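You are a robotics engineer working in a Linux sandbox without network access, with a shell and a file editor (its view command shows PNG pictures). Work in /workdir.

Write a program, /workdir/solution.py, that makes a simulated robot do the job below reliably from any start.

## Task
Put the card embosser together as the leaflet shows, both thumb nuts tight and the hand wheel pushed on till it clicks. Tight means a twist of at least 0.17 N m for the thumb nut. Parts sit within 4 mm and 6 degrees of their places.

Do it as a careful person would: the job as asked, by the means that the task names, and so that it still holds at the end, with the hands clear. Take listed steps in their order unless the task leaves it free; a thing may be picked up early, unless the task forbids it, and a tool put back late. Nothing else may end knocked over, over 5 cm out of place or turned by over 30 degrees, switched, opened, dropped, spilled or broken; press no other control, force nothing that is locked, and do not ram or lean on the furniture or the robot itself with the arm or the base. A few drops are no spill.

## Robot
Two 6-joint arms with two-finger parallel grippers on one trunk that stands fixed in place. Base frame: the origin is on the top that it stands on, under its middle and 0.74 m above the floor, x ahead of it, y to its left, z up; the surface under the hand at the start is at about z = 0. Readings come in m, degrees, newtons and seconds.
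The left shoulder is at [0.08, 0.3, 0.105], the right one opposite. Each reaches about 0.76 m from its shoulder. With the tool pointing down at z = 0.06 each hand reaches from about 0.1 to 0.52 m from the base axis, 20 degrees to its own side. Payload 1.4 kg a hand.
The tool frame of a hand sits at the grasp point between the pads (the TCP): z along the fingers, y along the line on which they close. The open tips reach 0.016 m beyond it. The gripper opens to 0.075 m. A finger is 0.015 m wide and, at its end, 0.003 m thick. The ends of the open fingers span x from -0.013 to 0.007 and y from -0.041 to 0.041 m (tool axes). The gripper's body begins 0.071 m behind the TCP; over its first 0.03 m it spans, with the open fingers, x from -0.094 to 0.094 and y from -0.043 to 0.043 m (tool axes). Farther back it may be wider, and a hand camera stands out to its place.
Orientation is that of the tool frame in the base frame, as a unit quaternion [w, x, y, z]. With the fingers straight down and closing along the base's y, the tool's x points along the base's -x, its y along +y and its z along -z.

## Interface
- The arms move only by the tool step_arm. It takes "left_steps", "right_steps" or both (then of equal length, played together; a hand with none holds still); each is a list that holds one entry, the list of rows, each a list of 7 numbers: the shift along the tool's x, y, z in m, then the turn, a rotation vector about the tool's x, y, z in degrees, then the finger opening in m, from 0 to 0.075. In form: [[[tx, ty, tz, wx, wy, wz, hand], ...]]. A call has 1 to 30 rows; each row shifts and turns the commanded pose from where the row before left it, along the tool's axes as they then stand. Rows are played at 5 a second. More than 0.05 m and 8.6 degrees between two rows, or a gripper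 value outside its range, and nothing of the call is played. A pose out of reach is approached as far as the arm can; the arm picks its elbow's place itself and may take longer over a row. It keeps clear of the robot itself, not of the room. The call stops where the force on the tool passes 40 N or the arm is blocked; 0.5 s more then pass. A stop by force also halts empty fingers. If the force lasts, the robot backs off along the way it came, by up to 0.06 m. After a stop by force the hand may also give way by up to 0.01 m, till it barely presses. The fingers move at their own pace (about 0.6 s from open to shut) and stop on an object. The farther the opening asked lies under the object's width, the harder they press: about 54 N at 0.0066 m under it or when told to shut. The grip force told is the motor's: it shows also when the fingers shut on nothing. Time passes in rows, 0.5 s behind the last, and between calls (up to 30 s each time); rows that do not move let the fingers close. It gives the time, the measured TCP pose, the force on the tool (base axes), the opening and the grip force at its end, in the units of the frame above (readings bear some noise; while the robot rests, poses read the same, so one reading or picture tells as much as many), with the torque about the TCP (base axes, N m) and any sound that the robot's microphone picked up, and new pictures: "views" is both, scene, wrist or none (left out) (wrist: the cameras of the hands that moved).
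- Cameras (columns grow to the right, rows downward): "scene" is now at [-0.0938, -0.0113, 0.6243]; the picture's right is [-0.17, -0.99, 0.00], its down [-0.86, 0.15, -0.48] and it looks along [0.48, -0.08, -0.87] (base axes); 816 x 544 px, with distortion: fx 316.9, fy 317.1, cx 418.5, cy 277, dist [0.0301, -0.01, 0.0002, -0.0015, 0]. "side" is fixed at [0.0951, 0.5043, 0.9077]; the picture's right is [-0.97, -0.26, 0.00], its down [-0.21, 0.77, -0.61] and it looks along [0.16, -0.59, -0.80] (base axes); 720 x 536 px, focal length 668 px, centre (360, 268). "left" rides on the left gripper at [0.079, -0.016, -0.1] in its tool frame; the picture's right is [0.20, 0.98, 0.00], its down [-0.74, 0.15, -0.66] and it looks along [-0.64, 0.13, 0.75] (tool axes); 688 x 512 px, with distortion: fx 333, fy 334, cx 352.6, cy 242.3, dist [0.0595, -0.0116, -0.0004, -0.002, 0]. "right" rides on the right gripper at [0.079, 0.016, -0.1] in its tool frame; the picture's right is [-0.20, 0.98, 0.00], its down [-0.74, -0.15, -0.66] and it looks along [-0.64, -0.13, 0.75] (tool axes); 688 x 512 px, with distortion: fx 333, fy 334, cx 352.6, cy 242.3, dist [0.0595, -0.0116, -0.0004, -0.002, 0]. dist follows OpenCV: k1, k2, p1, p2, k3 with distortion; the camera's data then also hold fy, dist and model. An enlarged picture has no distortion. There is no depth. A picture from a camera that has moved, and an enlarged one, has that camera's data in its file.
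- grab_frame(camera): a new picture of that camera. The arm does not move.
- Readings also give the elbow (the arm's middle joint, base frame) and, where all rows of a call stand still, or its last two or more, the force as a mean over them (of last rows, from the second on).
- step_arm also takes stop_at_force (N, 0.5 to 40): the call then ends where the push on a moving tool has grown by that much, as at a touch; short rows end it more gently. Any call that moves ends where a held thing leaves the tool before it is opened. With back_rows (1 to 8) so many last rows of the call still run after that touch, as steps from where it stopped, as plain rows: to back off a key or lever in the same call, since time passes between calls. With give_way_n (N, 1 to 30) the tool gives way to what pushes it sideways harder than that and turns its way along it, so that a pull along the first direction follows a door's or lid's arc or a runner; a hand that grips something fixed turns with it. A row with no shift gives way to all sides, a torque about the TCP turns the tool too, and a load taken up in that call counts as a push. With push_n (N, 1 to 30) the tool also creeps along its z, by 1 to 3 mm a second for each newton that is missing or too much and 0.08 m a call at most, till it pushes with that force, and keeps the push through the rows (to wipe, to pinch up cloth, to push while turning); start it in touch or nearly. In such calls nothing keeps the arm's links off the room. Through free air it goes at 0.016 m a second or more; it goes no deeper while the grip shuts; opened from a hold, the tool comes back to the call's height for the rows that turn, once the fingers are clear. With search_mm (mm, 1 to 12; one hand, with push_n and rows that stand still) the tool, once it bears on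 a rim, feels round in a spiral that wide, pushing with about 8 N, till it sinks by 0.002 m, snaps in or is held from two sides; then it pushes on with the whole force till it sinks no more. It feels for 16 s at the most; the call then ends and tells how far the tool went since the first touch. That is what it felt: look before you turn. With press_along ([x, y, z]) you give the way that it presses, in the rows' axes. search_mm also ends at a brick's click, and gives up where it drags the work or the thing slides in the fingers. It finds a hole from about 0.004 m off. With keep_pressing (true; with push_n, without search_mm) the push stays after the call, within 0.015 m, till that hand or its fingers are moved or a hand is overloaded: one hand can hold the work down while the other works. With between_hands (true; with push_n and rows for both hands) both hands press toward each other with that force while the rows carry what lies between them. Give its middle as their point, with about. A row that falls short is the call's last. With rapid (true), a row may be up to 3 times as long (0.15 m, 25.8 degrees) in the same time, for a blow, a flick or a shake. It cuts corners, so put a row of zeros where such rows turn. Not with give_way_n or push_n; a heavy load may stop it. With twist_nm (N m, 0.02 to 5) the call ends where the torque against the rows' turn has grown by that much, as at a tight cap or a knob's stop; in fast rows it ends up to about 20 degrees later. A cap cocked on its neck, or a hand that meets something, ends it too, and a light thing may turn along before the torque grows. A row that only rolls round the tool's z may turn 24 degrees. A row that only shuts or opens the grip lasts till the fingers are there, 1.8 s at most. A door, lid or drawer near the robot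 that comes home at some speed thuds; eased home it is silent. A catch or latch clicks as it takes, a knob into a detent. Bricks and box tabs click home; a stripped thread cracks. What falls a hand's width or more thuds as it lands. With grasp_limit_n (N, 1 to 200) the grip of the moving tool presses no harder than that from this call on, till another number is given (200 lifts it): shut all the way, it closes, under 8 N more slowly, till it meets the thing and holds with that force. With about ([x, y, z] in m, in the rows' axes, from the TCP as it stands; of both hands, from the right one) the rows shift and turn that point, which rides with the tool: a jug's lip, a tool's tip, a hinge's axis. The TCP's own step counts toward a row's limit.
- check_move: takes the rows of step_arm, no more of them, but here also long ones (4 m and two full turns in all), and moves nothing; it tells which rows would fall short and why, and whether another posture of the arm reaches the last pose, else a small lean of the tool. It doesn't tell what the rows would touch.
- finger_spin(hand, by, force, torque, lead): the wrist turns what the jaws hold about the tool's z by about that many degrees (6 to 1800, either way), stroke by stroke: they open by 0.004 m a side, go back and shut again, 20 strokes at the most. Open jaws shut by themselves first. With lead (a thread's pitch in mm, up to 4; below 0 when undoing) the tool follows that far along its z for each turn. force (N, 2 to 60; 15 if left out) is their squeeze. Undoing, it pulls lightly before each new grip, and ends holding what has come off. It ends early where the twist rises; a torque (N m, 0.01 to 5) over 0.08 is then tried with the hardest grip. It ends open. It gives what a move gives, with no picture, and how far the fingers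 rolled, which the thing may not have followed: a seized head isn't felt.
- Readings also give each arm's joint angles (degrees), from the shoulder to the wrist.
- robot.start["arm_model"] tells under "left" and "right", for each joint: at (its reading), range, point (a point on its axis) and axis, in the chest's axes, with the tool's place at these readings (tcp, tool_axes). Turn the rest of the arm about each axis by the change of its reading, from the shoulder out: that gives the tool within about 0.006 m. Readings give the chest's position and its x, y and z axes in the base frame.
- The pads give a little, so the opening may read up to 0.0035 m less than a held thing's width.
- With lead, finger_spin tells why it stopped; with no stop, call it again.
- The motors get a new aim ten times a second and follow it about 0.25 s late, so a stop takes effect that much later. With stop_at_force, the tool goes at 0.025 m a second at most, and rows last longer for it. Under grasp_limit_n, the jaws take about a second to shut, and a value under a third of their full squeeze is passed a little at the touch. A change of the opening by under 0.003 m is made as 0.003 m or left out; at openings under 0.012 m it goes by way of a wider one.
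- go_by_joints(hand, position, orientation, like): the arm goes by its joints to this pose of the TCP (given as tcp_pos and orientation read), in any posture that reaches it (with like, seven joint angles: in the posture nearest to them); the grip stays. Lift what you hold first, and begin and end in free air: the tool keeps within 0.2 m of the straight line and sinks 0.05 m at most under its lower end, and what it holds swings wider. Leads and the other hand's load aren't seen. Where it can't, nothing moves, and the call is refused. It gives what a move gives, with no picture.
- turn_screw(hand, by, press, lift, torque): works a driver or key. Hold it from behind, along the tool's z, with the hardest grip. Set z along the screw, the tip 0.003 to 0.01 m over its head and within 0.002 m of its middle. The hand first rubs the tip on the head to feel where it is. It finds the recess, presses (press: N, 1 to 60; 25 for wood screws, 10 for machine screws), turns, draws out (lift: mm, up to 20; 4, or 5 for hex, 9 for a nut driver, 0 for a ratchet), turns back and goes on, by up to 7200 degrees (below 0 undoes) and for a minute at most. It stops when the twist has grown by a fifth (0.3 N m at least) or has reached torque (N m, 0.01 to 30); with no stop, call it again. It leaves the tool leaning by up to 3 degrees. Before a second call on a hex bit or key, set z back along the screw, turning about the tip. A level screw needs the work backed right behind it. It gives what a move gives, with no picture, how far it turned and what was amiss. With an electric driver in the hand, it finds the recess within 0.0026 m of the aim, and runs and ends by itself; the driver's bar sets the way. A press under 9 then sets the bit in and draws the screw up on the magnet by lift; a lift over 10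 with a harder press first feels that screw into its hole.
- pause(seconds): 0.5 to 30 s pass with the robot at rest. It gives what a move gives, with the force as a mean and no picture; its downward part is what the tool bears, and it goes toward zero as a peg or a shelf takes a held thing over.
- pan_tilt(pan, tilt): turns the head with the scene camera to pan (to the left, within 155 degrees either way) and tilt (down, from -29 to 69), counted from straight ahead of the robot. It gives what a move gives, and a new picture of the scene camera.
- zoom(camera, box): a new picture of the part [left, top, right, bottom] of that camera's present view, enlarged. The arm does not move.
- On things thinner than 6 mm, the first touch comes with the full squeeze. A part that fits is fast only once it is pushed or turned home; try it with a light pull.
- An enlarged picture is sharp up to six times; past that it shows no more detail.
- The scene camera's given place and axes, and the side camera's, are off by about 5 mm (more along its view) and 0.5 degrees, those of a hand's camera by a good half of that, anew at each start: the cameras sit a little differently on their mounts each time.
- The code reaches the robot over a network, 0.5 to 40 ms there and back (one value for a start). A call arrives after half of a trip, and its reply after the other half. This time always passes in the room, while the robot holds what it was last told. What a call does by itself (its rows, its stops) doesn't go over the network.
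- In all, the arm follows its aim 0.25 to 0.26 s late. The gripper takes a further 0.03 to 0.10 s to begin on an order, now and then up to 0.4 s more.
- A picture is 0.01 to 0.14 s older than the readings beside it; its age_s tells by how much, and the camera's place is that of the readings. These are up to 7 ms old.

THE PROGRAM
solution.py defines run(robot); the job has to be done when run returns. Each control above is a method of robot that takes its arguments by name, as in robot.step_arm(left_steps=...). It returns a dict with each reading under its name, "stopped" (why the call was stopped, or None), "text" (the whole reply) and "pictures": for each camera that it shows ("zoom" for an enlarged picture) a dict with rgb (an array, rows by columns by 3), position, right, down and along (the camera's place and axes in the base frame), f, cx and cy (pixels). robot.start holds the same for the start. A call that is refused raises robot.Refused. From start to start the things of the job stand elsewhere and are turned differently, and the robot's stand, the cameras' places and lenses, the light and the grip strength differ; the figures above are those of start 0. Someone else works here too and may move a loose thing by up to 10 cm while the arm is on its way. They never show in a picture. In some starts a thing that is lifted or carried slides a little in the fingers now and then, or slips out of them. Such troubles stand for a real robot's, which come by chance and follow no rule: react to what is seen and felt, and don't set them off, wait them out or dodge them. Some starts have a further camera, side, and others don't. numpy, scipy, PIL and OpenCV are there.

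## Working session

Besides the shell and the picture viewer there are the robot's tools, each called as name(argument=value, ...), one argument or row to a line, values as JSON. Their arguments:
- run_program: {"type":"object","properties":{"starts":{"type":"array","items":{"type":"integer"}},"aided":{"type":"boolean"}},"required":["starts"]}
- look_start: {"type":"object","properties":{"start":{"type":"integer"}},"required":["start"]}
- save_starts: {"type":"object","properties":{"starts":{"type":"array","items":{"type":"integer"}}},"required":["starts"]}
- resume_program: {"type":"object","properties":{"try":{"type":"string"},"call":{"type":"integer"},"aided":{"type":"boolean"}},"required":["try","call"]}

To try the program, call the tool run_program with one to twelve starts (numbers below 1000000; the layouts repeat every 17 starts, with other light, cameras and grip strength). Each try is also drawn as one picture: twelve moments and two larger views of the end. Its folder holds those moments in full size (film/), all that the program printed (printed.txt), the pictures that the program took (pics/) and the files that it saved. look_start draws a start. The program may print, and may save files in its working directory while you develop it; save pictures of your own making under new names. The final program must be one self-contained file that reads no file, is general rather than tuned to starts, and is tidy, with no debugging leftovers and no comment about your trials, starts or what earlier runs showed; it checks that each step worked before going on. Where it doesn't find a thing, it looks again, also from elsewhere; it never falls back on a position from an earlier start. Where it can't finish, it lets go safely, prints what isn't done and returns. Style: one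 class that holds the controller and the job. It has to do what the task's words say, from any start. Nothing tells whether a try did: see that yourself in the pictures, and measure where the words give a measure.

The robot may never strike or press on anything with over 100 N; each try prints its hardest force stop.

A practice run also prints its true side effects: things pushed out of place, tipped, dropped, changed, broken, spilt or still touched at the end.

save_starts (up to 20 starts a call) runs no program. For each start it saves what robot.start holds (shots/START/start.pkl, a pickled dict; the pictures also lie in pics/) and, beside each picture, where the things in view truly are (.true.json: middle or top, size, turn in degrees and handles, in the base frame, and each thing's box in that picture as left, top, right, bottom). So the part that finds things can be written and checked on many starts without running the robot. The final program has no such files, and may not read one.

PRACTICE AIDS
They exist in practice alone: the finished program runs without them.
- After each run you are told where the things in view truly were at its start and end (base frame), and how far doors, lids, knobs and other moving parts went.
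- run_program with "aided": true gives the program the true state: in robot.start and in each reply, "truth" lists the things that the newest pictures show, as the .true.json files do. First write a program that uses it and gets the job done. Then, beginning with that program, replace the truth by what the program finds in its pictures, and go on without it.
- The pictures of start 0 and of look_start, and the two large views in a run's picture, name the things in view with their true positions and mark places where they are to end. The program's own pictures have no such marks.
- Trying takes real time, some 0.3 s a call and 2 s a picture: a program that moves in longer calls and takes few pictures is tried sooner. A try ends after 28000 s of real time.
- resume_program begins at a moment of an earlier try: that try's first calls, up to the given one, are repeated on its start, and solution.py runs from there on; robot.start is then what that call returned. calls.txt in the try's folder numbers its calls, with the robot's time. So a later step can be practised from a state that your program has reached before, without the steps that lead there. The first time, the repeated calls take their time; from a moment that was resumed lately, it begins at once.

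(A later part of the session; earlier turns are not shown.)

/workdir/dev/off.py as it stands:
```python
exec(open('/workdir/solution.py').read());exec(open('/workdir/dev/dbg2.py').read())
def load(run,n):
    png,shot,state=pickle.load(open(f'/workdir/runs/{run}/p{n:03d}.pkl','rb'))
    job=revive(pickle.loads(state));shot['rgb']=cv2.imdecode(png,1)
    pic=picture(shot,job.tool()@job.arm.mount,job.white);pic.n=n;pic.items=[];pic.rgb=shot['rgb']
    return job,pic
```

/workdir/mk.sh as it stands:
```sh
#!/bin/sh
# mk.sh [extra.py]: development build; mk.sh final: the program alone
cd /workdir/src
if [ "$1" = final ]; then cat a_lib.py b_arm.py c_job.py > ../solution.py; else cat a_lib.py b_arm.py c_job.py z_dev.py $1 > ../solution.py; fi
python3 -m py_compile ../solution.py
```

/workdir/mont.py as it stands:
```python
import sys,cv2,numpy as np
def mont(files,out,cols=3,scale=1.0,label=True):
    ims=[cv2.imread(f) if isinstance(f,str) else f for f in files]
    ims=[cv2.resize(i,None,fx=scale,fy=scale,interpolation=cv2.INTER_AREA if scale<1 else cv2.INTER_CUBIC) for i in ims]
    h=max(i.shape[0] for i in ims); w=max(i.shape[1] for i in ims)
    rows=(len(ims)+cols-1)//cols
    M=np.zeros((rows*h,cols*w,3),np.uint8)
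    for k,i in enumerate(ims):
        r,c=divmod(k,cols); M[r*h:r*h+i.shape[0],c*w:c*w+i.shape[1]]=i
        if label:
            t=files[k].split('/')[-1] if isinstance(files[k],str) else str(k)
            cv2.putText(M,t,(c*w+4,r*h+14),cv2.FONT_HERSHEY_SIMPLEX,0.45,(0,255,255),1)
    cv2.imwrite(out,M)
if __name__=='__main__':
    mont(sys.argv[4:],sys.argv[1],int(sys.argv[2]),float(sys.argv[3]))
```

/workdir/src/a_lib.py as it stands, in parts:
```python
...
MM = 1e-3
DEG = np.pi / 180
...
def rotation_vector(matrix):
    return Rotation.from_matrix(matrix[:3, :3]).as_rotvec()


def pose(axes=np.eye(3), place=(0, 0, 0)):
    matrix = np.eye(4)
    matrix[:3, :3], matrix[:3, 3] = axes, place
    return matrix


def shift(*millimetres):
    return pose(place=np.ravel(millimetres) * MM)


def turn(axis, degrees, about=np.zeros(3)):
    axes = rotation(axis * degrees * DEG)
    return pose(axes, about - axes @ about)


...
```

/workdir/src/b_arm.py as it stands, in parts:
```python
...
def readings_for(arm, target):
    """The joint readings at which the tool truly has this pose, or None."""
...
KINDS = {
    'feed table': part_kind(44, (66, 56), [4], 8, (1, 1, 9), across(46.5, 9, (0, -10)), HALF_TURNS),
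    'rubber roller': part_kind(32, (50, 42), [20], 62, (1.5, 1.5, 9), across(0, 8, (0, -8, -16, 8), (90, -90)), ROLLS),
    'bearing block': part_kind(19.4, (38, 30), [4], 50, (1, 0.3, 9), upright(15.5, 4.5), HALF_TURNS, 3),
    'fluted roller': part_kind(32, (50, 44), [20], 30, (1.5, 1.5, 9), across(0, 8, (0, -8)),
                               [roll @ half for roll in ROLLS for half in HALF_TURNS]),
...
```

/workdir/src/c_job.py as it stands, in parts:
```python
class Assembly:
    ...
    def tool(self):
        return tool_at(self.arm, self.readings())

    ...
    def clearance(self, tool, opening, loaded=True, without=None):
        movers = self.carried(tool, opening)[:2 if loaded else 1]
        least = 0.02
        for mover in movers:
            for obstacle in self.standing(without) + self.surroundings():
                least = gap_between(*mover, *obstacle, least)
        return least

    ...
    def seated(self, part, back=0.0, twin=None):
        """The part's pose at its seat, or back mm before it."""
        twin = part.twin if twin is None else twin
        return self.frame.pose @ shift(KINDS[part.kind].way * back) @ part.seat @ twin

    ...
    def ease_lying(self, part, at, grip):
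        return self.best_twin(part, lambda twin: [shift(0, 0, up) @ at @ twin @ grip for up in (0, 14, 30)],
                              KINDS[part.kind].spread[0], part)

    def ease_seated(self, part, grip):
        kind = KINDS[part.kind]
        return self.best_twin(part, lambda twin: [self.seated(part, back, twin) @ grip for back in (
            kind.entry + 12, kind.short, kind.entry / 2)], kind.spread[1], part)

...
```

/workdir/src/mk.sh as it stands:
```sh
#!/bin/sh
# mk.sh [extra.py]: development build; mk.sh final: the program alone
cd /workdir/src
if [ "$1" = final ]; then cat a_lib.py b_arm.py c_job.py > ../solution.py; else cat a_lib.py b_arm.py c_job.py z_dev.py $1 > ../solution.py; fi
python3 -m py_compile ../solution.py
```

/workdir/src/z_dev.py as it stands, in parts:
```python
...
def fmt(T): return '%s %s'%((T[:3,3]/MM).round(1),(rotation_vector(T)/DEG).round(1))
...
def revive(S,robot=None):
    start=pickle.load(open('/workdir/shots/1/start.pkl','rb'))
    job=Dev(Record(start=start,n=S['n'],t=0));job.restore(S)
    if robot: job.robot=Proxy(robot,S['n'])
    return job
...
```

```bash
cd /workdir && cat src/a_lib.py; cat dev/dbg2.py; cat dev/t22.py
```

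```text
"""Puts the card embosser together with the right arm, guided by its wrist camera.

Things are found by fitting the edges of their models to the camera's pictures. A held part
and the frame are measured in the same picture, so the arm's own errors drop out of each fit.
Poses are 4x4 matrices in metres; model sizes are written in millimetres.
"""
from types import SimpleNamespace as Record

import cv2
import numpy as np
from numpy.lib.stride_tricks import sliding_window_view
from scipy.optimize import least_squares
from scipy.spatial.transform import Rotation

MM = 1e-3
DEG = np.pi / 180
X, Y, Z = np.eye(3)


# ---------------------------------------------------------------- rigid motions

def rotation(vector):
    return cv2.Rodrigues(np.asarray(vector, float))[0]


def rotation_vector(matrix):
    return Rotation.from_matrix(matrix[:3, :3]).as_rotvec()


def pose(axes=np.eye(3), place=(0, 0, 0)):
    matrix = np.eye(4)
    matrix[:3, :3], matrix[:3, 3] = axes, place
    return matrix


def shift(*millimetres):
    return pose(place=np.ravel(millimetres) * MM)


def turn(axis, degrees, about=np.zeros(3)):
    axes = rotation(axis * degrees * DEG)
    return pose(axes, about - axes @ about)


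def inverse(matrix):
    return pose(matrix[:3, :3].T, -matrix[:3, :3].T @ matrix[:3, 3])


def apply(matrix, points):
    return points @ matrix[:3, :3].T + matrix[:3, 3]


def difference(new, old):
    """Shift and rotation vector that lead from one pose to another."""
    return np.r_[new[:3, 3] - old[:3, 3], rotation_vector(new[:3, :3] @ old[:3, :3].T)]


def moved(matrix, step):
    return pose(rotation(step[3:]) @ matrix[:3, :3], matrix[:3, 3] + step[:3])


def norm(vectors):
    return np.linalg.norm(vectors, axis=-1)


def unit(vectors):
    return vectors / (norm(vectors)[..., None] + 1e-12)


# ---------------------------------------------------------------- shapes

def solid(corners, faces, smooth=()):
    """A convex piece. Its smooth edges show only where they form the outline."""
    corners = np.asarray(corners, float) * MM
    planes, owners = [], {}
    for index, face in enumerate(faces):
        rim = corners[face] - corners[face[0]]
        normal = unit(np.cross(rim, np.roll(rim, -1, 0)).sum(0) / MM ** 2)
        normal *= np.sign(normal @ (corners[face[0]] - corners.mean(0)))
        planes.append([*normal, -normal @ corners[face[0]]])
        for ends in zip(face, np.roll(face, -1)):
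            owners.setdefault(tuple(sorted(ends)), []).append(normal)
    edges = [(corners[a], corners[b], *sides, (a, b) not in smooth)
             for (a, b), sides in owners.items()]
    middle = corners.mean(0)
    return Record(edges=edges, corners=corners, planes=np.array(planes), middle=middle,
                  radius=norm(corners - middle).max())


def stack(*sections, axis=2, smooth=False):
    """The convex piece through outlines, each given as (points, place on the axis)."""
    n, m = len(sections[0][0]), len(sections)
    corners = [np.roll([*point, at], axis + 1) for outline, at in sections for point in outline]
    faces = [list(range(n)), list(range((m - 1) * n, m * n))]
    faces += [[j + i, j + (i + 1) % n, j + n + (i + 1) % n, j + n + i]
              for j in range(0, (m - 1) * n, n) for i in range(n)]
    return solid(corners, faces, {(i, i + n) for i in range((m - 1) * n)} if smooth else ())


def rectangle(x0, x1, y0, y1):
    return [(x0, y0), (x1, y0), (x1, y1), (x0, y1)]


def circle(radius, at=(0, 0), n=24):
    angles = np.arange(n) * 2 * np.pi / n
    return at + np.c_[np.cos(angles), np.sin(angles)] * radius * 2 / (1 + np.cos(np.pi / n))


def prism(outline, low, high, axis=2):
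    return stack((outline, low), (outline, high), axis=axis)


def box(x0, x1, y0, y1, z0, z1):
    return prism(rectangle(x0, x1, y0, y1), z0, z1)


def lathe(*profile, at=(0, 0), axis=2, n=24):
    return stack(*[(circle(r, at, n), h) for r, h in profile], axis=axis, smooth=True)


def lines(pairs, normal):
    """Edges drawn on a surface, without a body of their own."""
    return Record(planes=None, edges=[(np.multiply(a, MM), np.multiply(b, MM), normal, normal, True)
                                      for a, b in pairs])


def loop(outline, at, side=1, axis=2):
    points = np.array([np.roll([*point, at], axis + 1) for point in outline])
    return lines(zip(points, np.roll(points, -1, 0)), side * np.eye(3)[axis])


def placed(piece, at):
    axes = at[:3, :3]
    edges = [(apply(at, a), apply(at, b), axes @ one, axes @ other, sharp) for a, b, one, other, sharp in piece.edges]
    if piece.planes is None:
        return Record(edges=edges, planes=None)
    return Record(edges=edges, planes=piece.planes @ inverse(at), corners=apply(at, piece.corners),
                  middle=apply(at, piece.middle), radius=piece.radius)


def shape(pieces, spacing=1.0):
    """Pieces joined to a model, with points along its edges and inside it."""
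    start, end, one, other, sharp = map(np.array, zip(*[e for p in pieces for e in p.edges]))
    counts = np.maximum(1, norm(end - start) / (spacing * MM)).astype(int)
    edge = np.repeat(np.arange(len(counts)), counts)
    along = np.concatenate([(np.arange(count) + 0.5) / count for count in counts])
    points = start[edge] + along[:, None] * (end - start)[edge]
    solids = [piece for piece in pieces if piece.planes is not None]
    random, inside = np.random.default_rng(0), np.zeros((0, 3))
    if solids:
        sizes = np.array([np.sort(np.ptp(s.corners, axis=0))[1:].prod() for s in solids]) ** 1.5
        inside = np.array([s.middle + 0.7 * (random.choice(s.corners) - s.middle)
                           for s in random.choice(solids, 40, p=sizes / sizes.sum())])
    middle = (points.min(0) + points.max(0)) / 2
    return Record(points=points, tangents=unit(end - start)[edge], sharp=sharp[edge],
                  sides=np.stack([one[edge], other[edge]]), solids=solids, inside=inside,
                  probes=points[::max(1, round(3 / spacing))], middle=middle,
                  radius=norm(points - middle).max())


def gap_between(first, first_pose, second, second_pose, enough=0.03):
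    """How far two shapes stand apart (below zero: overlap), up to enough."""
    least = enough
    for a, a_pose, b, b_pose in ((first, first_pose, second, second_pose),
                                 (second, second_pose, first, first_pose)):
        points = apply(inverse(b_pose) @ a_pose, a.probes)
        points = points[norm(points - b.middle) < b.radius + least]
        for piece in b.solids if len(points) else ():
            near = points[norm(points - piece.middle) < piece.radius + max(least, 0)]
            if len(near):
                least = min(least, (near @ piece.planes[:, :3].T + piece.planes[:, 3]).max(1).min())
    return least


# ---------------------------------------------------------------- models

def frame_pieces():
    """X leads away from the robot, Y along the rollers to the left, Z up from the table."""
    pieces = [box(-87.6, 51.6, -72.35, 72.35, 0, 11.3)]
    for s in (1, -1):
        pieces += [prism([(12, t * 6.5), (12, t * 30), (100, t * 30), (100, t * 8.5), (96.8, t * 6.5)],
                         s * 54, s * 66, axis=1) for t in (1, -1)]
        pieces += [box(-7.5, 7.5, s * 53.99, s * 66.01, 12, 38),
                   prism([(s * 54, 12), (s * 50.4, 12), (s * 50.4, 33), (s * 54, 36.2)], -14, 14, axis=0),
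                   lathe((3, 100), (3, 118.5), (2, 119.5), at=(s * 17, s * 60), n=16),
                   box(-80, -28, s * 36, s * 47, 12, 20),
                   loop(rectangle(-78, -30, s * 38, s * 45), 20)]
        pieces += [loop(circle(3.7, (x, s * 62.7), 16), 13.5) for x in (-78.2, 41.8)]
    return pieces


def block_pieces(height):
    return [box(-11, 11, 6.6, 9.7, 0, height), box(-11, 11, -6.6, -9.7, 0, height),
            box(-6, 6, -6.8, 6.8, 0.01, height - 0.01)]


def part_pieces(kind):
    """Each part in the attitude that it has in the finished embosser."""
    if kind == 'feed table':
        return [box(-22, 22, -43, 43, 45, 48)] + [
            box(-21.99, 21.99, s * 40, s * 43.01, 0, 47.99) for s in (1, -1)]
    if kind == 'rubber roller':
        return [lathe((16, -48), (16, 48), axis=1, n=32), lathe((6, -70), (6, -48), axis=1),
                lathe((6, 48), (6, 72), axis=1), lathe((4, 72), (4, 87), (2, 90), axis=1)]
    if kind == 'fluted roller':
        return [lathe((12.8, -49.6), (16, -47.8), (16, 47.8), (12.8, 49.6), axis=1, n=32)] + [
            lathe((6, s * 49.6), (6, s * 70), axis=1) for s in (1, -1)]
    if kind == 'bridge plate':
        return [box(-26, 26, -73, 73, 0, 8)] + [loop(circle(4, (s * 17, s * 60), 16), 8) for s in (1, -1)]
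    if kind == 'thumb nut':
        return [lathe((12.7, 4), (12.7, 13), n=32), lathe((12, 13), (12, 14), n=32), lathe((9.8, 0), (9.8, 4), n=32), loop(circle(3.35, n=16), 14)]
    if kind == 'hand wheel':
        return [lathe((24, -9), (25.6, -7), (25.6, 7), (24, 9), axis=1, n=32)] + [
            loop(circle(r), s * 9, s, axis=1) for s in (1, -1) for r in (19.8, 7.9, 4.3)]
    return block_pieces({'bearing block': 20, 'pressure block': 18}[kind])


def hand_pieces(opening):
    """The gripper in tool axes: two fingers, its body and the camera on its stalk."""
    half, pieces = opening / MM / 2, []
    for s in (1, -1):
        tip, knee, root = [(rectangle(back, 7, s * half, s * (half + thick)), z) for back, thick, z in
                           ((-5.5, 2.8, 15.7), (-28.8, 7.5, -11), (-70, 26, -58))]
        pieces += [stack(tip, knee), stack(knee, root)]
    return pieces + [box(-92, 15, -52, 52, -100, -58), box(-120, 10, -43, 43, -190, -100),
                     box(10, 66, 4, 28, -135, -105), box(66, 98, 2, 30, -122, -104)]


def finger_outline(opening):
    """The stretches of the fingers' edges that the wrist camera sees against the room."""
    pairs = []
    for s in (1, -1):
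        tip_out, knee, root, tip_in, heel, back = [
            np.array([x, s * (opening / MM / 2 + y), z]) for x, y, z in
            ((7, 2.77, 15.7), (7, 7.5, -11), (7, 24.6, -52), (7, 0, 15.7), (-5.5, -0.3, 15.7),
             (-64.6, 2.7, -52))]
        pairs += [(a + u * (b - a), a + v * (b - a)) for a, b, u, v in (
            (tip_out, knee, 0.05, 0.95), (knee, root, 0.05, 0.6), (tip_in, tip_out, 0.3, 0.7),
            (tip_in, heel, 0.15, 0.85), (heel, back, 0.04, 0.6))]
    return shape([lines(pairs, X)], 0.7)


# Bounds of log(red / green), log(blue / green) and log(brightness), against the table's grey.
BRASS = ((0.1, -4, -3), (0.68, -0.5, 1))
COLOURS = {
    'frame': ((-1, -0.18, -3), (-0.18, 0.15, 1)),
    'feed table': ((0.17, -0.1, -3), (0.68, 0.32, 1)),
    'rubber roller': ((-0.15, -0.2, -4), (0.25, 0.25, -0.65)),
    'fluted roller': ((-0.1, -0.2, -1.5), (0.16, 0.1, 1)),
    'bearing block': BRASS,
    'pressure block': ((0.62, -0.35, -3), (2, 0.4, 1)),
    'bridge plate': ((-0.14, -0.1, -0.4), (0.1, 0.12, 1)),
    'thumb nut': BRASS,
    'hand wheel': ((0.05, 0.35, -3), (0.6, 1.2, 1)),
}


# ---------------------------------------------------------------- pictures

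def picture(shot, eye, white=None):
    """An undistorted shot, taken by a camera at the pose eye."""
    image = cv2.GaussianBlur(shot['rgb'].astype(np.float32), (0, 0), 0.8)
    tone = np.log(np.dstack([(image[..., [0, 2]] + 3) / (image[..., 1:2] + 3), image.mean(2) + 3]))
    if white is None:
        grey = (image.min(2) > 70) & (image.max(2) < 250) & (np.abs(tone[..., :2]).max(2) < 0.25)
        white = np.median(tone[grey], axis=0) if grey.any() else np.array([0, 0, 5.1])
    return Record(image=image, tone=tone - white, white=white, eye=eye, f=shot['f'], maps={},
                  centre=np.array([shot['cx'], shot['cy']]) - 0.5, size=np.array(image.shape[1::-1]))


def project(pic, points):
    local = apply(inverse(pic.eye), points)
    return local[..., :2] / np.maximum(local[..., 2:], 0.01) * pic.f + pic.centre


def ray(pic, pixel):
    return pic.eye[:3, :3] @ np.r_[(pixel - pic.centre) / pic.f, 1]


def in_picture(pic, pixels):
    return ((pixels > 3) & (pixels < pic.size - 4)).all(-1)


def hidden(pic, points, model, at):
    """Which of the points lie behind the model."""
    back = inverse(at)
    eye = apply(back, pic.eye[:3, 3])
    rays = apply(back, points) - eye
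    lengths, rays = norm(rays), unit(rays)
    behind = np.zeros(len(points), bool)
    for piece in model.solids:
        offset = piece.middle - eye
        reach = rays @ offset
        near = np.flatnonzero(~behind & (offset @ offset - reach ** 2 < piece.radius ** 2)
                              & (reach - piece.radius < lengths))
        if len(near):
            slope = rays[near] @ piece.planes[:, :3].T
            slope[np.abs(slope) < 1e-9] = 1e-9
            cut = -(piece.planes[:, :3] @ eye + piece.planes[:, 3] + 0.05 * MM) / slope
            enter, leave = np.where(slope < 0, cut, 0).max(1), np.where(slope > 0, cut, 9).min(1)
            behind[near] = (enter < leave) & (enter < lengths[near])
    return behind


def visible(pic, model, at, blockers=()):
    """The model's edge points that show, and their share of those that face the camera."""
    facing = (model.sides * (apply(inverse(at), pic.eye[:3, 3]) - model.points)).sum(2) > 0
    shown = np.flatnonzero(np.where(model.sharp, facing.any(0), facing[0] != facing[1]))
    shown = shown[~hidden(pic, apply(at, model.points[shown]), model, at)]
    total = len(shown)
    shown = shown[in_picture(pic, project(pic, apply(at, model.points[shown])))]
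    for blocker in blockers:
        shown = shown[~hidden(pic, apply(at, model.points[shown]), *blocker)]
    return shown, len(shown) / max(total, 1)


def edge_pixels(pic, model, at, shown):
    """Where edge points fall in the picture, and the edges' normals there."""
    pixels = project(pic, apply(at, model.points[shown]))
    along = unit(project(pic, apply(at, model.points[shown] + 1e-4 * model.tangents[shown])) - pixels)
    return pixels, along[:, ::-1] * (-1, 1)


def edges_across(pic, pixels, normals, reach):
    """Offsets and strengths of the four strongest edges across each point."""
    steps = np.arange(-reach - 2.0, reach + 3)
    profile = 0
    for side in (-2, 0, 2):
        spots = (pixels + side * normals[:, ::-1] * (1, -1))[:, None] + steps[:, None] * normals[:, None]
        profile += cv2.remap(pic.image, spots.astype(np.float32), None, cv2.INTER_LINEAR,
                             borderMode=cv2.BORDER_REPLICATE) / 3
    slope = norm(profile[:, 2:] - profile[:, :-2]) / 2
    before, here, after = slope[:, :-2], slope[:, 1:-1], slope[:, 2:]
    strength = here * 8 / np.sqrt(profile[:, 2:-2].mean(2) + 4)
    strength[(here < before) | (here <= after) | (strength < 2)] = 0
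    offsets = steps[2:-2] + 0.5 * (before - after) / np.minimum(before - 2 * here + after, -1e-6)
    best = np.argsort(-strength, axis=1)[:, :4]
    return np.take_along_axis(offsets, best, 1), np.take_along_axis(strength, best, 1)


def belief(millimetres, degrees, axes=np.eye(3)):
    """How firmly a fit keeps to its expected pose, from the errors expected along the axes."""
    spread = np.r_[np.broadcast_to(millimetres, 3) * MM, np.broadcast_to(degrees, 3) * DEG]
    both = np.kron(np.eye(2), axes[:3, :3])
    return both @ np.diag(spread ** -2.0) @ both.T


def fit(pic, model, at, firmness, blockers=(), expected=None, widths=(6, 4, 2.5, 1.5, 1)):
    """Draws the model onto the picture's edges. Gives its pose, the share of its shown
    edges that were found, and the share that shows."""
    middle = pose(place=model.middle)
    expected = (at if expected is None else expected) @ middle
    for width in widths:
        shown, share = visible(pic, model, at, blockers)
        if len(shown) < 12:
            return Record(pose=at, match=0.0, share=share)
        start, normals = edge_pixels(pic, model, at, shown)
        offsets, strengths = edges_across(pic, start, normals, int(2.5 * width + 2))
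        rows = np.arange(len(shown))
        for _ in range(5):
            points = apply(at, model.points[shown])
            misses = offsets - ((project(pic, points) - start) * normals).sum(1)[:, None]
            weights = np.minimum(strengths / 8, 1) / (1 + (misses / width) ** 2) ** 2
            best = weights.argmax(1)
            miss, weight = misses[rows, best], weights[rows, best] / (10 * max(width / 2, 0.7) ** 2)
            local = apply(inverse(pic.eye), points)
            pull = np.c_[normals, -(normals * local[:, :2]).sum(1) / local[:, 2]] * pic.f / local[:, 2:]
            pull = pull @ pic.eye[:3, :3].T
            jacobian = np.c_[pull, np.cross(points - apply(at, model.middle), pull)]
            step = np.linalg.solve(jacobian.T @ (jacobian * weight[:, None]) + firmness,
                                   jacobian.T @ (weight * miss) + firmness @ difference(expected, at @ middle))
            at = moved(at @ middle, step) @ inverse(middle)
    found = (np.abs(miss) < max(1.5, 0.4 * MM * pic.f / local[:, 2].mean())) & (weight > 0)
    return Record(pose=at, match=found.mean(), share=share)


def painted(pic, kind):
    """Which pixels have the colour of that kind of thing."""
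    if kind not in pic.maps:
        low, high = COLOURS[kind]
        pic.maps[kind] = ((pic.tone > low) & (pic.tone < high)).all(2).astype(np.float32)
    return pic.maps[kind]


def colour_share(pic, kind, model, at, blockers=()):
    points = apply(at, model.inside)
    for blocker in blockers:
        points = points[~hidden(pic, points, *blocker)]
    pixels = project(pic, points)
    columns, rows = np.round(pixels[in_picture(pic, pixels)]).astype(int).T
    return painted(pic, kind)[rows, columns].mean() if len(rows) else 0.0


def windows(pic, kind, level, half):
    """Shrunk maps of edges in eight directions and of the kind's colour, as sliding windows."""
    def shrunk(image):
        return cv2.resize(image, None, fx=1 / level, fy=1 / level, interpolation=cv2.INTER_AREA)

    if (kind, level, half) not in pic.maps:
        small = shrunk(np.sqrt(pic.image + 4) * 2)
        gx, gy = cv2.Sobel(small, -1, 1, 0), cv2.Sobel(small, -1, 0, 1)
        xx, xy, yy = (gx * gx).sum(2), (gx * gy).sum(2), (gy * gy).sum(2)
        maps = [np.clip((np.cos(a) * (xx - yy) + 2 * np.sin(a) * xy) / (xx + yy + 9), 0, 1) ** 2
                * np.minimum((xx + yy) / 100, 1) ** 0.25 for a in np.arange(8) * np.pi / 4]
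        maps.append(shrunk(painted(pic, kind)) if kind else np.ones_like(xx))
        maps = np.pad(np.float32(maps), ((0, 0), (half, half + 2), (half, half + 2)))
        pic.maps[kind, level, half] = sliding_window_view(maps, (2 * half + 1,) * 2, axis=(1, 2))
    return pic.maps[kind, level, half]


def slide(pic, kind, model, at, reach, blockers=(), level=2, across=Z):
    """The best shift of the model by up to reach pixels, square to across, and its score."""
    shown, share = visible(pic, model, at, blockers)
    inside = project(pic, apply(at, model.inside))
    inside = inside[in_picture(pic, inside)]
    if len(shown) < 12 or (kind and not len(inside)):
        return Record(pose=at, score=0.0, share=0.0)
    pixels, normals = edge_pixels(pic, model, at, shown[::max(1, len(shown) // 200)])
    half = int(reach / level) + 1
    maps = windows(pic, kind, level, half)
    direction = np.round(np.arctan2(normals[:, 1], normals[:, 0]) * 8 / np.pi).astype(int) % 8
    weight = (np.bincount(direction, minlength=8) + 8.0)[direction] ** -0.5
    columns, rows = ((pixels + 0.5) // level).astype(int).T
    score = np.tensordot(weight / weight.sum(), maps[direction, rows, columns], 1)
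    if kind:
        columns, rows = ((inside + 0.5) // level).astype(int).T
        score *= 0.25 + 0.75 * maps[8, rows, columns].mean(0)
    steps = np.linspace(-1, 1, 2 * half + 1)
    score *= 1 - 0.05 * (steps[:, None] ** 2 + steps ** 2)
    row, column = np.unravel_index(score.argmax(), score.shape)
    spot, eye = apply(at, model.points[shown]).mean(0), pic.eye[:3, 3]
    way = ray(pic, project(pic, spot) + level * (np.array([column, row]) - half))
    step = eye + way * ((spot - eye) @ across) / (way @ across) - spot
    return Record(pose=pose(place=step) @ at, score=score[row, column], share=share)
import sys,pickle,json,time,glob; sys.path.insert(0,'/workdir')
from mont import mont
np.set_printoptions(precision=4,suppress=True,linewidth=170)
def undist(d):
    if 'dist' not in d: return d
    Km=np.array([[d['f'],0,d['cx']-.5],[0,d.get('fy',d['f']),d['cy']-.5],[0,0,1]]);Kn=Km.copy();Kn[1,1]=d['f']
    m=cv2.initUndistortRectifyMap(Km,np.array(d['dist'],float),None,Kn,d['rgb'].shape[1::-1],cv2.CV_32FC1)
    return dict(d,rgb=cv2.remap(d['rgb'],*m,cv2.INTER_LINEAR,borderMode=cv2.BORDER_REPLICATE))
def eye_of(d): return pose(Rotation.from_matrix(np.c_[d['right'],d['down'],d['along']]).as_matrix(),d['position'])
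def draw(pic,items,blockers=(),scale=1):
    im=cv2.resize(np.clip(pic.image,0,255).astype(np.uint8)[:,:,::-1].copy(),None,fx=scale,fy=scale,interpolation=cv2.INTER_CUBIC)
    for i,(sh,T) in enumerate(items):
        k,_=visible(pic,sh,T,[x for j,x in enumerate(items) if j!=i]+list(blockers)); uv=(project(pic,apply(T,sh.points[k]))+.5)*scale-.5
        for u,v in uv: cv2.circle(im,(int(u*16),int(v*16)),9,[(0,0,255),(0,255,0),(255,0,0),(0,255,255),(255,0,255)][i%5],-1,cv2.LINE_AA,4)
    return im
exec(open('../solution.py').read());exec(open('dbg2.py').read())
NAMES={'rubber roller':(0,-10,0),'fluted roller':(0,0,0),'bearing block':(0,0,-10.5),'pressure block':(0,0,-9),'bridge plate':(0,0,-4),'feed table':(0,0,-24),'thumb nut':(0,0,-7),'hand wheel':(0,0,0)}
def layout(n):
    tr={}
    for f in glob.glob(f'../shots/{n}/pics/*.true.json'):
        T=json.load(open(f));T=T if isinstance(T,list) else T.get('things',T)
        for t in T:
            L=tr.setdefault(t['name'],[])
            if all(norm(np.array(t['centre'])-u['centre'])>.005 for u in L): L.append(t)
    S=pickle.load(open(f'../shots/{n}/start.pkl','rb'));j=Dev(Record(start=S,n=0))
    j.frame.pose=shift(378,-63,0) if tr['leaflet'][0]['centre'][0]>0.6 else shift(328,-13,0)
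    R=turn(Z,tr['parts board'][0]['yaw']+90)
    for p in j.parts:
        if tr.get(p.kind): t=tr[p.kind].pop();p.pose=pose(place=t['centre'])@R@shift(NAMES[p.kind])
    return j
if __name__=='__main__':
  for n in map(int,sys.argv[1:]):
    j=layout(n);out=[];t=time.time()
    for p in j.parts:
        if p.pose is None: out.append(p.kind[:4]+' ?');continue
        pl=j.choose_grip(p,p.pose,lambda g:j.ease_seated(p,g));p.twin=pl.twin_there
        g=pl.tool;yaw=np.degrees(np.arctan2(-g[0,1],g[1,1]));tilt=np.degrees(np.arcsin(g[2,0]))
        out.append('%s %.0f (%.0f,%.0f,%.0f)'%(p.kind[:4],pl.ease,yaw,-tilt,(g@shift(0,0,8))[1,3]*1e3))
        p.pose=j.seated(p)
    print(n,' '.join(out),'%.0fs'%(time.time()-t))
```

```bash
cd /workdir && sed -n 268,277p src/c_job.py; ls runs | tail -5; ls runs/029*; cat runs/029*/printed.txt
```

```text
        raise RuntimeError("the frame isn't to be seen")

    def calibrate(self):
        """Views the frame, which stands level on the table, from several sides, and works out
        the camera's mount and the errors of the joint readings from that."""
        arm, views, mounts = self.arm, [], []
        for x, y, yaw, height in ((30, -20, -55, 0.17), (30, 50, 0, 0.2), (-30, 20, 100, 0.17), (-50, -50, 50, 0.17),
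                                  (-10, -60, -10, 0.17)):
            target = self.view_of(apply(self.frame.pose, np.array([x, y, 40]) * MM), yaw, height)
            if target is None:
025_start1
026_start1
027_start1
028_start1
029_start1
calls.txt
film
film.png
o675.jpg
o677.jpg
p675.pkl
p677.pkl
pics
printed.txt
s677.pkl
solution.py
  landmark 675 ('0.87', '[ 0.9  0.5 -0.3] [ 0.5 -0.6  0.6]')
  landmark 677 ('0.97', '[-0.7  0.1  1.1] [ 0.4 -1.4  0.1]')
== call 677 t 1488 real 4 thumb nut
  plan thumb nut ease -1.6 [-5.8  0.  19.6] [  0. -30.   0.] [ 232.9 -371.1    6.1] [-0.7  0.1 -0.5]
  stage -3.7040626006968527 -2.0373959340301857 [-5.8  0.  19.6] [  0. -30.   0.] [ 339.  -228.5    3.6] [ -0.5   0.2 -90.5]
Traceback (most recent call last):
  File "solution.py", line 1338, in run
    try: main(job)
         ~~~~^^^^^
  File "solution.py", line 1354, in main
    job.run()
    ~~~~~~~^^
  File "solution.py", line 1269, in run
    self.fit_part(part)
    ~~~~~~~~~~~~~^^^^^^
  File "solution.py", line 1251, in fit_part
    self.restage(part)
    ~~~~~~~~~~~~^^^^^^
  File "solution.py", line 1225, in restage
    if self.take(part, best.plan):
       ~~~~~~~~~^^^^^^^^^^^^^^^^^
  File "solution.py", line 988, in take
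    self.travel(raised(self.arm, tool, tool[2, 3] + 0.05))
    ~~~~~~~~~~~^^^^^^^^^^^^^^^^^^^^^^^^^^^^^^^^^^^^^^^^^^^
  File "solution.py", line 670, in travel
    ends = [tool_at(arm, arm.goal), tool_at(arm, target)]
                                    ~~~~~~~^^^^^^^^^^^^^
  File "solution.py", line 477, in tool_at
    return chain(arm, readings + arm.offset)[0]
                      ~~~~~~~~~^~~~~~~~~~~~
TypeError: unsupported operand type(s) for +: 'NoneType' and 'float'

== call 677 t 1488 real 59 end
```

View /workdir/runs/029_start1/o675.jpg

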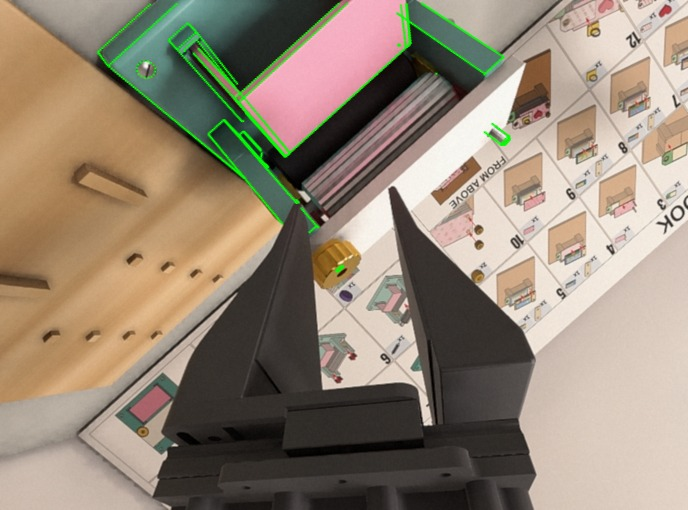

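View /workdir/runs/029_start1/o677.jpg

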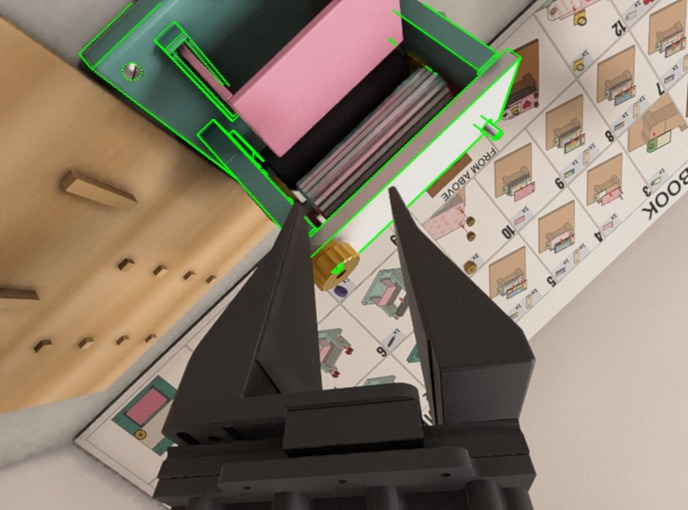

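View /workdir/start0/pics/000_scene.png

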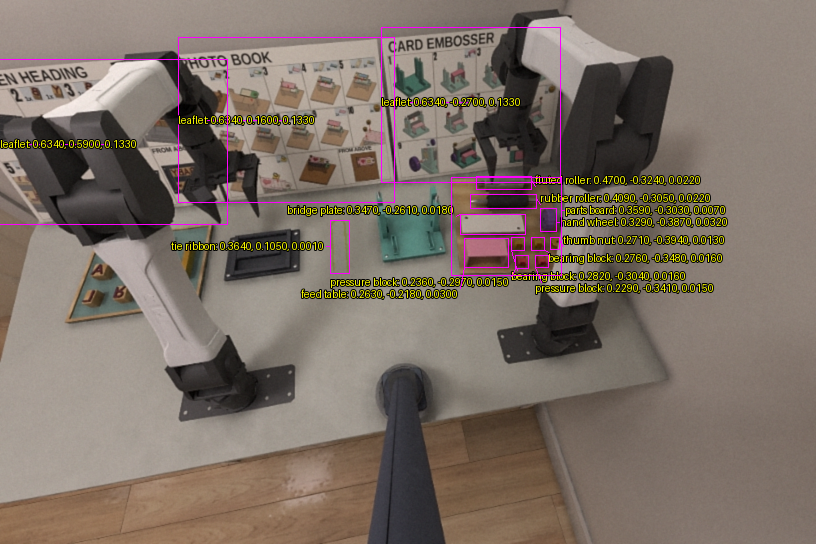

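View /workdir/start0/pics/000_side.png

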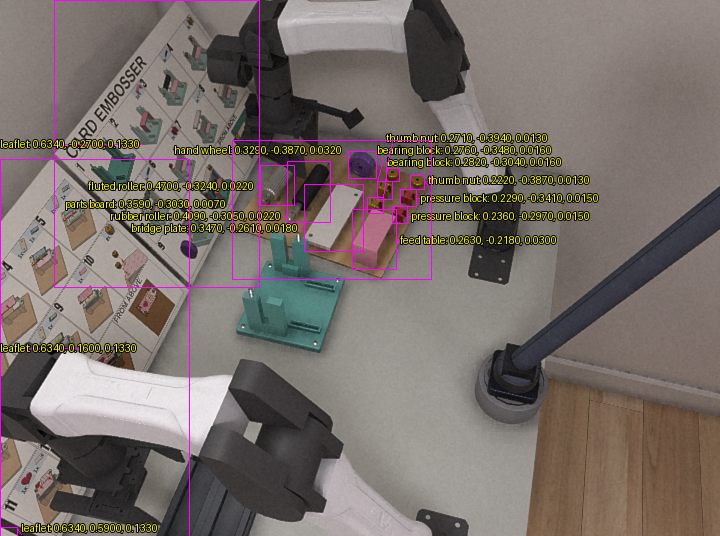

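```bash
cd /workdir && ./mk.sh && cat > dev/t40.py <<'E'
exec(open('/workdir/dev/off.py').read())
job=revive(pickle.load(open('/workdir/runs/029_start1/s677.pkl','rb')))
print('frame',fmt(job.frame.pose),'offset',job.arm.offset/DEG, 'limits',job.arm.limits/DEG)
for p in job.parts: print(p.kind,fmt(p.pose),p.fitted is not None)
nut=job.parts[9]
for g in KINDS['thumb nut'].grips:
    t=time.time()
    a=job.ease_lying(nut,nut.pose,g.tool);b=job.ease_seated(nut,g.tool)
    print(fmt(g.tool@turn(Y,180)),'%.1f'%a[0],a[1] is not None and rotation_vector(a[1])[2]/DEG,'%.1f'%b[0],b[1] is not None and rotation_vector(b[1])[2]/DEG,'%.1fs'%(time.time()-t))
    if a[1] is not None: print('    ',readings_for(job.arm,nut.pose@a[1]@g.tool)/DEG, [round(job.clearance(shift(0,0,u)@nut.pose@a[1]@g.tool,0.042,False,nut)/MM,1) for u in (0,14,30)])
    if b[1] is not None: print('    ',readings_for(job.arm,job.seated(nut,23,b[1])@g.tool)/DEG, [round(job.clearance(job.seated(nut,u,b[1])@g.tool,0.036,False,nut)/MM,1) for u in (23,3,6)])
E
cd dev && python3 t40.py
```

```text
frame [384.3 -61.3   6.2] [-0.2  0.5 -0.5] offset [ 0.      0.3548 -0.221  -0.0905 -0.0572  0.9454] limits [[-148.  -88.    2.  -88.    2. -118.]
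 [ 173.  118.  175.   88.  178.  118.]]
feed table [331.2 -60.2  18.4] [ 0.3 -0.1  0.1] True
rubber roller [384.6 -61.1  50.2] [-0.2  0.5 -0.5] True
bearing block [ 384.1 -121.1   56.4] [-0.2  0.5 -0.5] True
bearing block [385.2  -1.1  56. ] [-0.2  0.5 -0.5] True
fluted roller [384.9 -61.   82.2] [-0.3 -9.5 -0.5] True
pressure block [ 384.4 -121.    88.4] [-0.2  0.5 -0.5] True
pressure block [385.5  -1.   88. ] [-0.2  0.5 -0.5] True
bridge plate [385.1 -60.9 106.2] [-0.2  0.5 -0.5] True
thumb nut [ 367.6 -120.7  114.6] [-0.2  0.5 -0.5] True
thumb nut [ 232.9 -371.1    6.1] [  -0.6   -0.6 -120.5] False
hand wheel [ 338.7 -357.8   29.8] [   0.    -0.9 -178. ] False
[-2.  0. 21.] [  0. -10.   0.] -4.4 0.0 -99.0 False 0.2s
     [-25.5343 -15.9327 139.6614  56.9461 100.6847  94.1266] [np.float64(-4.4), np.float64(9.6), np.float64(17.9)]
[-1.   0.  21.2] [ 0. -5.  0.] -3.8 0.0 -28.5 -180.0 0.2s
     [-30.4674 -16.2615 140.2772  55.7283  95.7068  89.1072] [np.float64(-3.8), np.float64(8.3), np.float64(8.2)]
     [  43.5095   50.3248   22.4927  111.2259   86.4388 -137.0311] [np.float64(16.8), np.float64(7.7), np.float64(10.7)]
[-3.   0.  20.8] [  0. -15.   0.] -4.9 0.0 -3.2 45.0 0.2s
     [-20.6502 -14.8477 138.8556  58.4814 105.5067  99.2966] [np.float64(-4.9), np.float64(9.1), 20.0]
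     [41.0122 44.9923 32.5898 87.8953 89.0337 -4.257 ] [np.float64(16.2), np.float64(5.7), np.float64(8.0)]
[-0.   0.  21.2] [ 0. -0.  0.] -0.5 -29.99999999999999 -15.2 -89.99999999999999 0.2s
     [-33.9243 -21.6436 144.5072  56.837   90.6942 115.6503] [np.float64(-3.2), np.float64(10.8), 20.0]
     [ 36.6259  41.5206  39.5211  99.4131  89.9672 126.2043] [np.float64(17.0), np.float64(8.5), np.float64(11.5)]
[-4.   0.  20.5] [  0. -20.   0.] -4.4 -14.999999999999998 3.8 14.999999999999998 0.1s
     [-16.4823 -10.3493 135.9663  64.3394 108.1305 119.7525] [np.float64(-5.4), np.float64(8.6), 20.0]
     [42.1764 36.6994 47.5443 78.3479 99.0691 25.3588] [np.float64(15.8), np.float64(5.3), np.float64(7.8)]
[ 1.   0.  21.2] [0. 5. 0.] -3.8 -14.999999999999998 -10.2 -89.99999999999999 0.2s
     [-40.2297 -19.0476 143.9369  54.2827  85.6828  94.3602] [np.float64(-3.7), np.float64(-2.0), np.float64(-2.1)]
     [ 34.9555  35.7644  50.4047  91.3814  85.9118 124.6418] [np.float64(16.8), np.float64(8.0), np.float64(10.9)]
[-4.9  0.  20.1] [  0. -25.   0.] -5.8 0.0 4.0 0.0 0.1s
     [-11.4289 -10.5424 136.6928  62.5259 114.274  110.067 ] [np.float64(-5.8), np.float64(8.2), 20.0]
     [ 44.1572  33.295   53.7069  75.1097 107.1928  40.9758] [np.float64(15.5), np.float64(5.3), np.float64(6.7)]
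[ 2.  0. 21.] [ 0. 10.  0.] -4.4 -29.99999999999999 -4.9 165.0 0.2s
     [-44.2403 -24.737  148.7341  52.7703  81.0422 105.5433] [np.float64(-4.1), np.float64(9.9), np.float64(11.4)]
     [  49.5254   34.804    53.3189   88.0501   98.9192 -116.2185] [np.float64(16.5), np.float64(7.4), np.float64(10.3)]
[-5.8  0.  19.6] [  0. -30.   0.] -0.1 0.0 4.0 0.0 0.1s
     [ -7.2448  -7.4466 135.3581  65.0275 118.0663 115.6374] [np.float64(-6.2), np.float64(7.8), 20.0]
     [ 45.651   28.33    62.657   67.6812 111.0413  41.1821] [np.float64(15.1), np.float64(5.0), np.float64(7.0)]
[ 3.   0.  20.8] [ 0. 15.  0.] -3.8 -119.99999999999999 -1.5 165.0 0.2s
     [   3.45    -31.6677  154.2045   50.8776  104.1645 -117.8436] [np.float64(-4.4), np.float64(-0.2), np.float64(-0.2)]
     [  51.3265   31.7146   59.9352   82.7598  103.6139 -114.7986] [np.float64(16.1), np.float64(6.8), np.float64(9.7)]
[ 4.   0.  20.5] [ 0. 20.  0.] -5.2 -29.99999999999999 1.6 -75.00000000000001 0.2s
     [-54.8756 -24.1867 152.1661  49.4706  70.6618  95.0404] [np.float64(-4.9), np.float64(-2.9), np.float64(-3.0)]
     [ 28.4837  33.5088  59.0979  82.8229  70.6566 103.9264] [np.float64(15.8), np.float64(6.9), np.float64(9.5)]
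[ 4.9  0.  20.1] [ 0. 25.  0.] -5.7 -45.0 3.1 -75.00000000000001 0.2s
     [-57.8729 -35.135  159.6139  46.9719  66.7825 108.3251] [np.float64(-5.2), np.float64(4.5), np.float64(4.5)]
     [ 26.7696  31.9338  63.7813  79.08    65.664  102.5774] [np.float64(15.4), np.float64(6.6), np.float64(9.5)]
```

```bash
cd /workdir && cut -c1-170 runs/015*/printed.txt | grep -v "line up\|grasp miss\|search" | head -120
```

```text
[[ 1.4 -0.1  1.7  0.1 -0.2 -0.4]
 [ 0.6  0.7 -0.   0.1  0.4 -1.2]
 [-1.5  1.  -0.6 -0.4  0.1 -0.3]
 [ 1.1  0.  -0.4 -0.2  0.   0.9]
 [-1.6 -1.6 -0.3  0.  -0.2  1. ]]
offset [ 0.    0.35 -0.22 -0.09 -0.06  0.95] mount [ 1.4 -1.8 -0.1] [0. 0. 0.] frame [381.4 -63.   -0.2] [0.  0.  0.4]
== call 17 t 38 real 34 feed table
  plan feed table ease 4.0 [-0.  -1.2 53.1] [ 7.9 -7.9 89.8] [ 248.8 -198.8    3.2] [-0.4  0.1 -0.1]
  gripped 0.0429 49.6
  sunk [ 0.17  1.18 -0.    0.01  0.07  0.01] wanted 1.72 in 3.8
  sunk [ 0.2   1.95 -0.   -0.27  0.1   0.  ] wanted 1.72 in 8.3
  seen in 7.4
  down 0.3 [0.4, 0.6, 0.9]
  seen -0.3
  placed [ 0.2  0.7 -0.5] [ 0.1 -0.1 -0.1]
== call 43 t 92 real 65 rubber roller
  plan rubber roller ease 1.4 [-0.  -1.3  7.6] [ 7.9 -7.9 89.8] [ 407.  -273.8   17.9] [-2.1  0.  -0.4]
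  gripped 0.0312 48.7
  sunk [-0.08  0.12  0.04  0.03 -0.01  0.01] wanted 1.36 in -1.0
  sunk [-0.04  0.74  0.03  0.   -0.03  0.  ] wanted 1.36 in 3.1
  sunk [-0.03  1.32  0.19 -0.03  0.07  0.  ] wanted 1.36 in 7.6
  seen in 6.7
  down 1.0 [2.2, 2.3, 0.1]
  seen 0.4
  placed [-0.2  0.1 -0.8] [ 0.2 -0.1  0.2]
== call 71 t 153 real 92 bearing block
  plan bearing block ease 4.0 [-1.9  0.  27. ] [  0. -10.   0.] [ 280.3 -328.     1.3] [-1.   0.4 -0.6]
  gripped 0.0187 36.5
  sunk [ 0.1   1.63 -0.02  0.06  0.1   0.  ] wanted 1.61 in 7.1
  seen in 6.8
  down 3.2 [0.5, -0.2, -0.4]
  seen 1.5
  placed [ 0.8 -0.5 -0.9] [-0.6 -0.4  0.5]
== call 95 t 202 real 113 bearing block
  plan bearing block ease 3.5 [-2.9  0.  26.8] [  0. -15.   0.] [ 280.6 -282.3    1.4] [-2.   0.  -0.5]
  gripped 0.0185 49.9
  sunk [-0.04  0.6  -0.03  0.06 -0.03  0.01] wanted 1.46 in 0.7
  sunk [ 0.02  1.21  0.02  0.   -0.01  0.01] wanted 1.46 in 5.3
  seen in 5.2
  down 0.9 [0.0, 1.5, -0.8]
  seen -0.5
  placed [-0.8 -0.1  0. ] [-0.3  0.7  0.5]
== call 122 t 258 real 136 fluted roller
  plan fluted roller ease 3.2 [-0.  -0.7  7.7] [ 3.9 -3.9 89.9] [ 469.9 -274.2   18.7] [ 0.5 -0.2  0.5]
  gripped 0.0312 49.0
  sunk [ 0.02  2.36 -0.03 -0.1  -0.    0.  ] wanted 2.14 in 8.4
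  seen in 7.9
  down -0.3 [0.2, 0.6, -0.8]
  seen -0.7
  placed [ 0.1  0.  -0.6] [-1.2  1.   0.1]
== call 150 t 322 real 163 pressure block
  plan pressure block ease -1.8 [-1.   0.  25.7] [ 0. -5.  0.] [ 233.2 -282.     2.8] [  0.2   1.2 179.9]
  stage 3.0666666666666664 3.9 [-0.   0.  25.7] [ 0. -0.  0.] [ 248.8 -198.8    3.2] [ 0.3 -0.3  0.6]
  gripped 0.0185 49.9
  plan pressure block ease 3.6 [-2.   0.  25.5] [  0. -10.   0.] [ 249.  -200.2    3.3] [ 0.  -0.3  0.5]
  gripped 0.0185 49.8
  sunk [ 0.03  2.96 -0.    0.23 -0.12  0.  ] wanted 2.45 in 10.3
  seen in 10.5
  down 2.1 [1.5, 1.4, 0.6]
  seen 0.8
  placed [ 0.1  0.4 -0.8] [-0.4  0.  -0.4]
== call 202 t 438 real 214 pressure block
  plan pressure block ease -13.7 [-1.   0.  25.7] [ 0. -5.  0.] [ 233.  -327.6    2.9] [-0.6  0.4 -0.2]
  stage 2.78796977924469 3.9083310649282166 [-0.   0.  25.7] [ 0. -0.  0.] [ 248.8 -198.8    3.2] [-0.3 -0.   0.5]
  gripped 0.0185 50.2
  plan pressure block ease 3.2 [-3.   0.  25.3] [  0. -15.   0.] [ 249.6 -198.5    3.2] [-0.2 -0.1  0.3]
  gripped 0.0185 50.4
  sunk [-0.08  1.77  0.03 -0.14  0.09 -0.01] wanted 1.91 in 6.3
  seen in 5.4
  down 3.5 [1.5, 1.2, 0.4]
  seen 2.2
  placed [ 0.5  0.2 -1.5] [-0.4 -0.2  0. ]
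== call 254 t 555 real 270 bridge plate
  plan bridge plate ease 1.2 [-0.  -1.7 13.6] [ 7.9 -7.9 89.8] [ 339.  -228.5   12.6] [-0.5 -0.2  0. ]
  gripped 0.0515 49.3
  sunk [-0.04  0.79  0.02  0.02 -0.02  0.01] wanted 1.48 in 2.6
  sunk [-0.06  1.61  0.03  0.02 -0.02  0.01] wanted 1.48 in 8.0
  seen in 8.0
  down -0.3 [-0.8, 0.2, -1.8]
  seen -0.1
  placed [-0.3 -0.2 -0.4] [-0.2 -0.1  0.6]
== call 286 t 628 real 309 end
```

```bash
cd /workdir && cut -c1-220 runs/027*/printed.txt | head -60; nproc; free -g | head -2
```

```text
25 (0.0239, 23.3) -1.5/0.24 -1.5/0.19 -1.4/0.20 -1.2/0.19 -0.8/0.11 -0.9/0.07 -0.8/0.05 -0.7/0.07 -1.3/0.26 -1.8/0.29 -2.0/0.30 -2.1/0.33 -2.5/0.37 -2.6/0.37 -2.1/0.31 -1.7/0.29
35 (0.0231, 33.3) -2.3/0.34 -2.8/0.45 -2.5/0.39 -2.7/0.38 -2.4/0.37 -1.9/0.26 -2.0/0.25 -1.9/0.22 -1.5/0.15 -1.2/0.11 -0.9/0.08 -0.7/0.08 -1.5/0.20 -2.1/0.27 -2.8/0.45 -3.1/0.44
200 (0.0231, 50.5) -1.1/0.11 -2.0/0.33 -2.9/0.51 -3.6/0.60 -3.6/0.63 -3.5/0.54 -3.3/0.50 -2.8/0.43 -2.5/0.38 -2.1/0.32 -1.8/0.21 -1.4/0.15 -1.0/0.11 -0.9/0.09 -1.5/0.25 -2.8/0.39
200 (0.0234, 49.9) -0.7/0.03 -0.8/0.10 -1.8/0.28 -2.7/0.47 -3.5/0.60 -4.1/0.68 -3.5/0.53 -3.0/0.42 -2.6/0.39 -2.4/0.31 -2.1/0.23 -1.4/0.17 -1.0/0.13 -0.2/0.06 -1.5/0.20 -2.2/0.29
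== call 672 t 1482 real 53 end
2
               total        used        free      shared  buff/cache   available
Mem:               3           0           3           0           0           3
```

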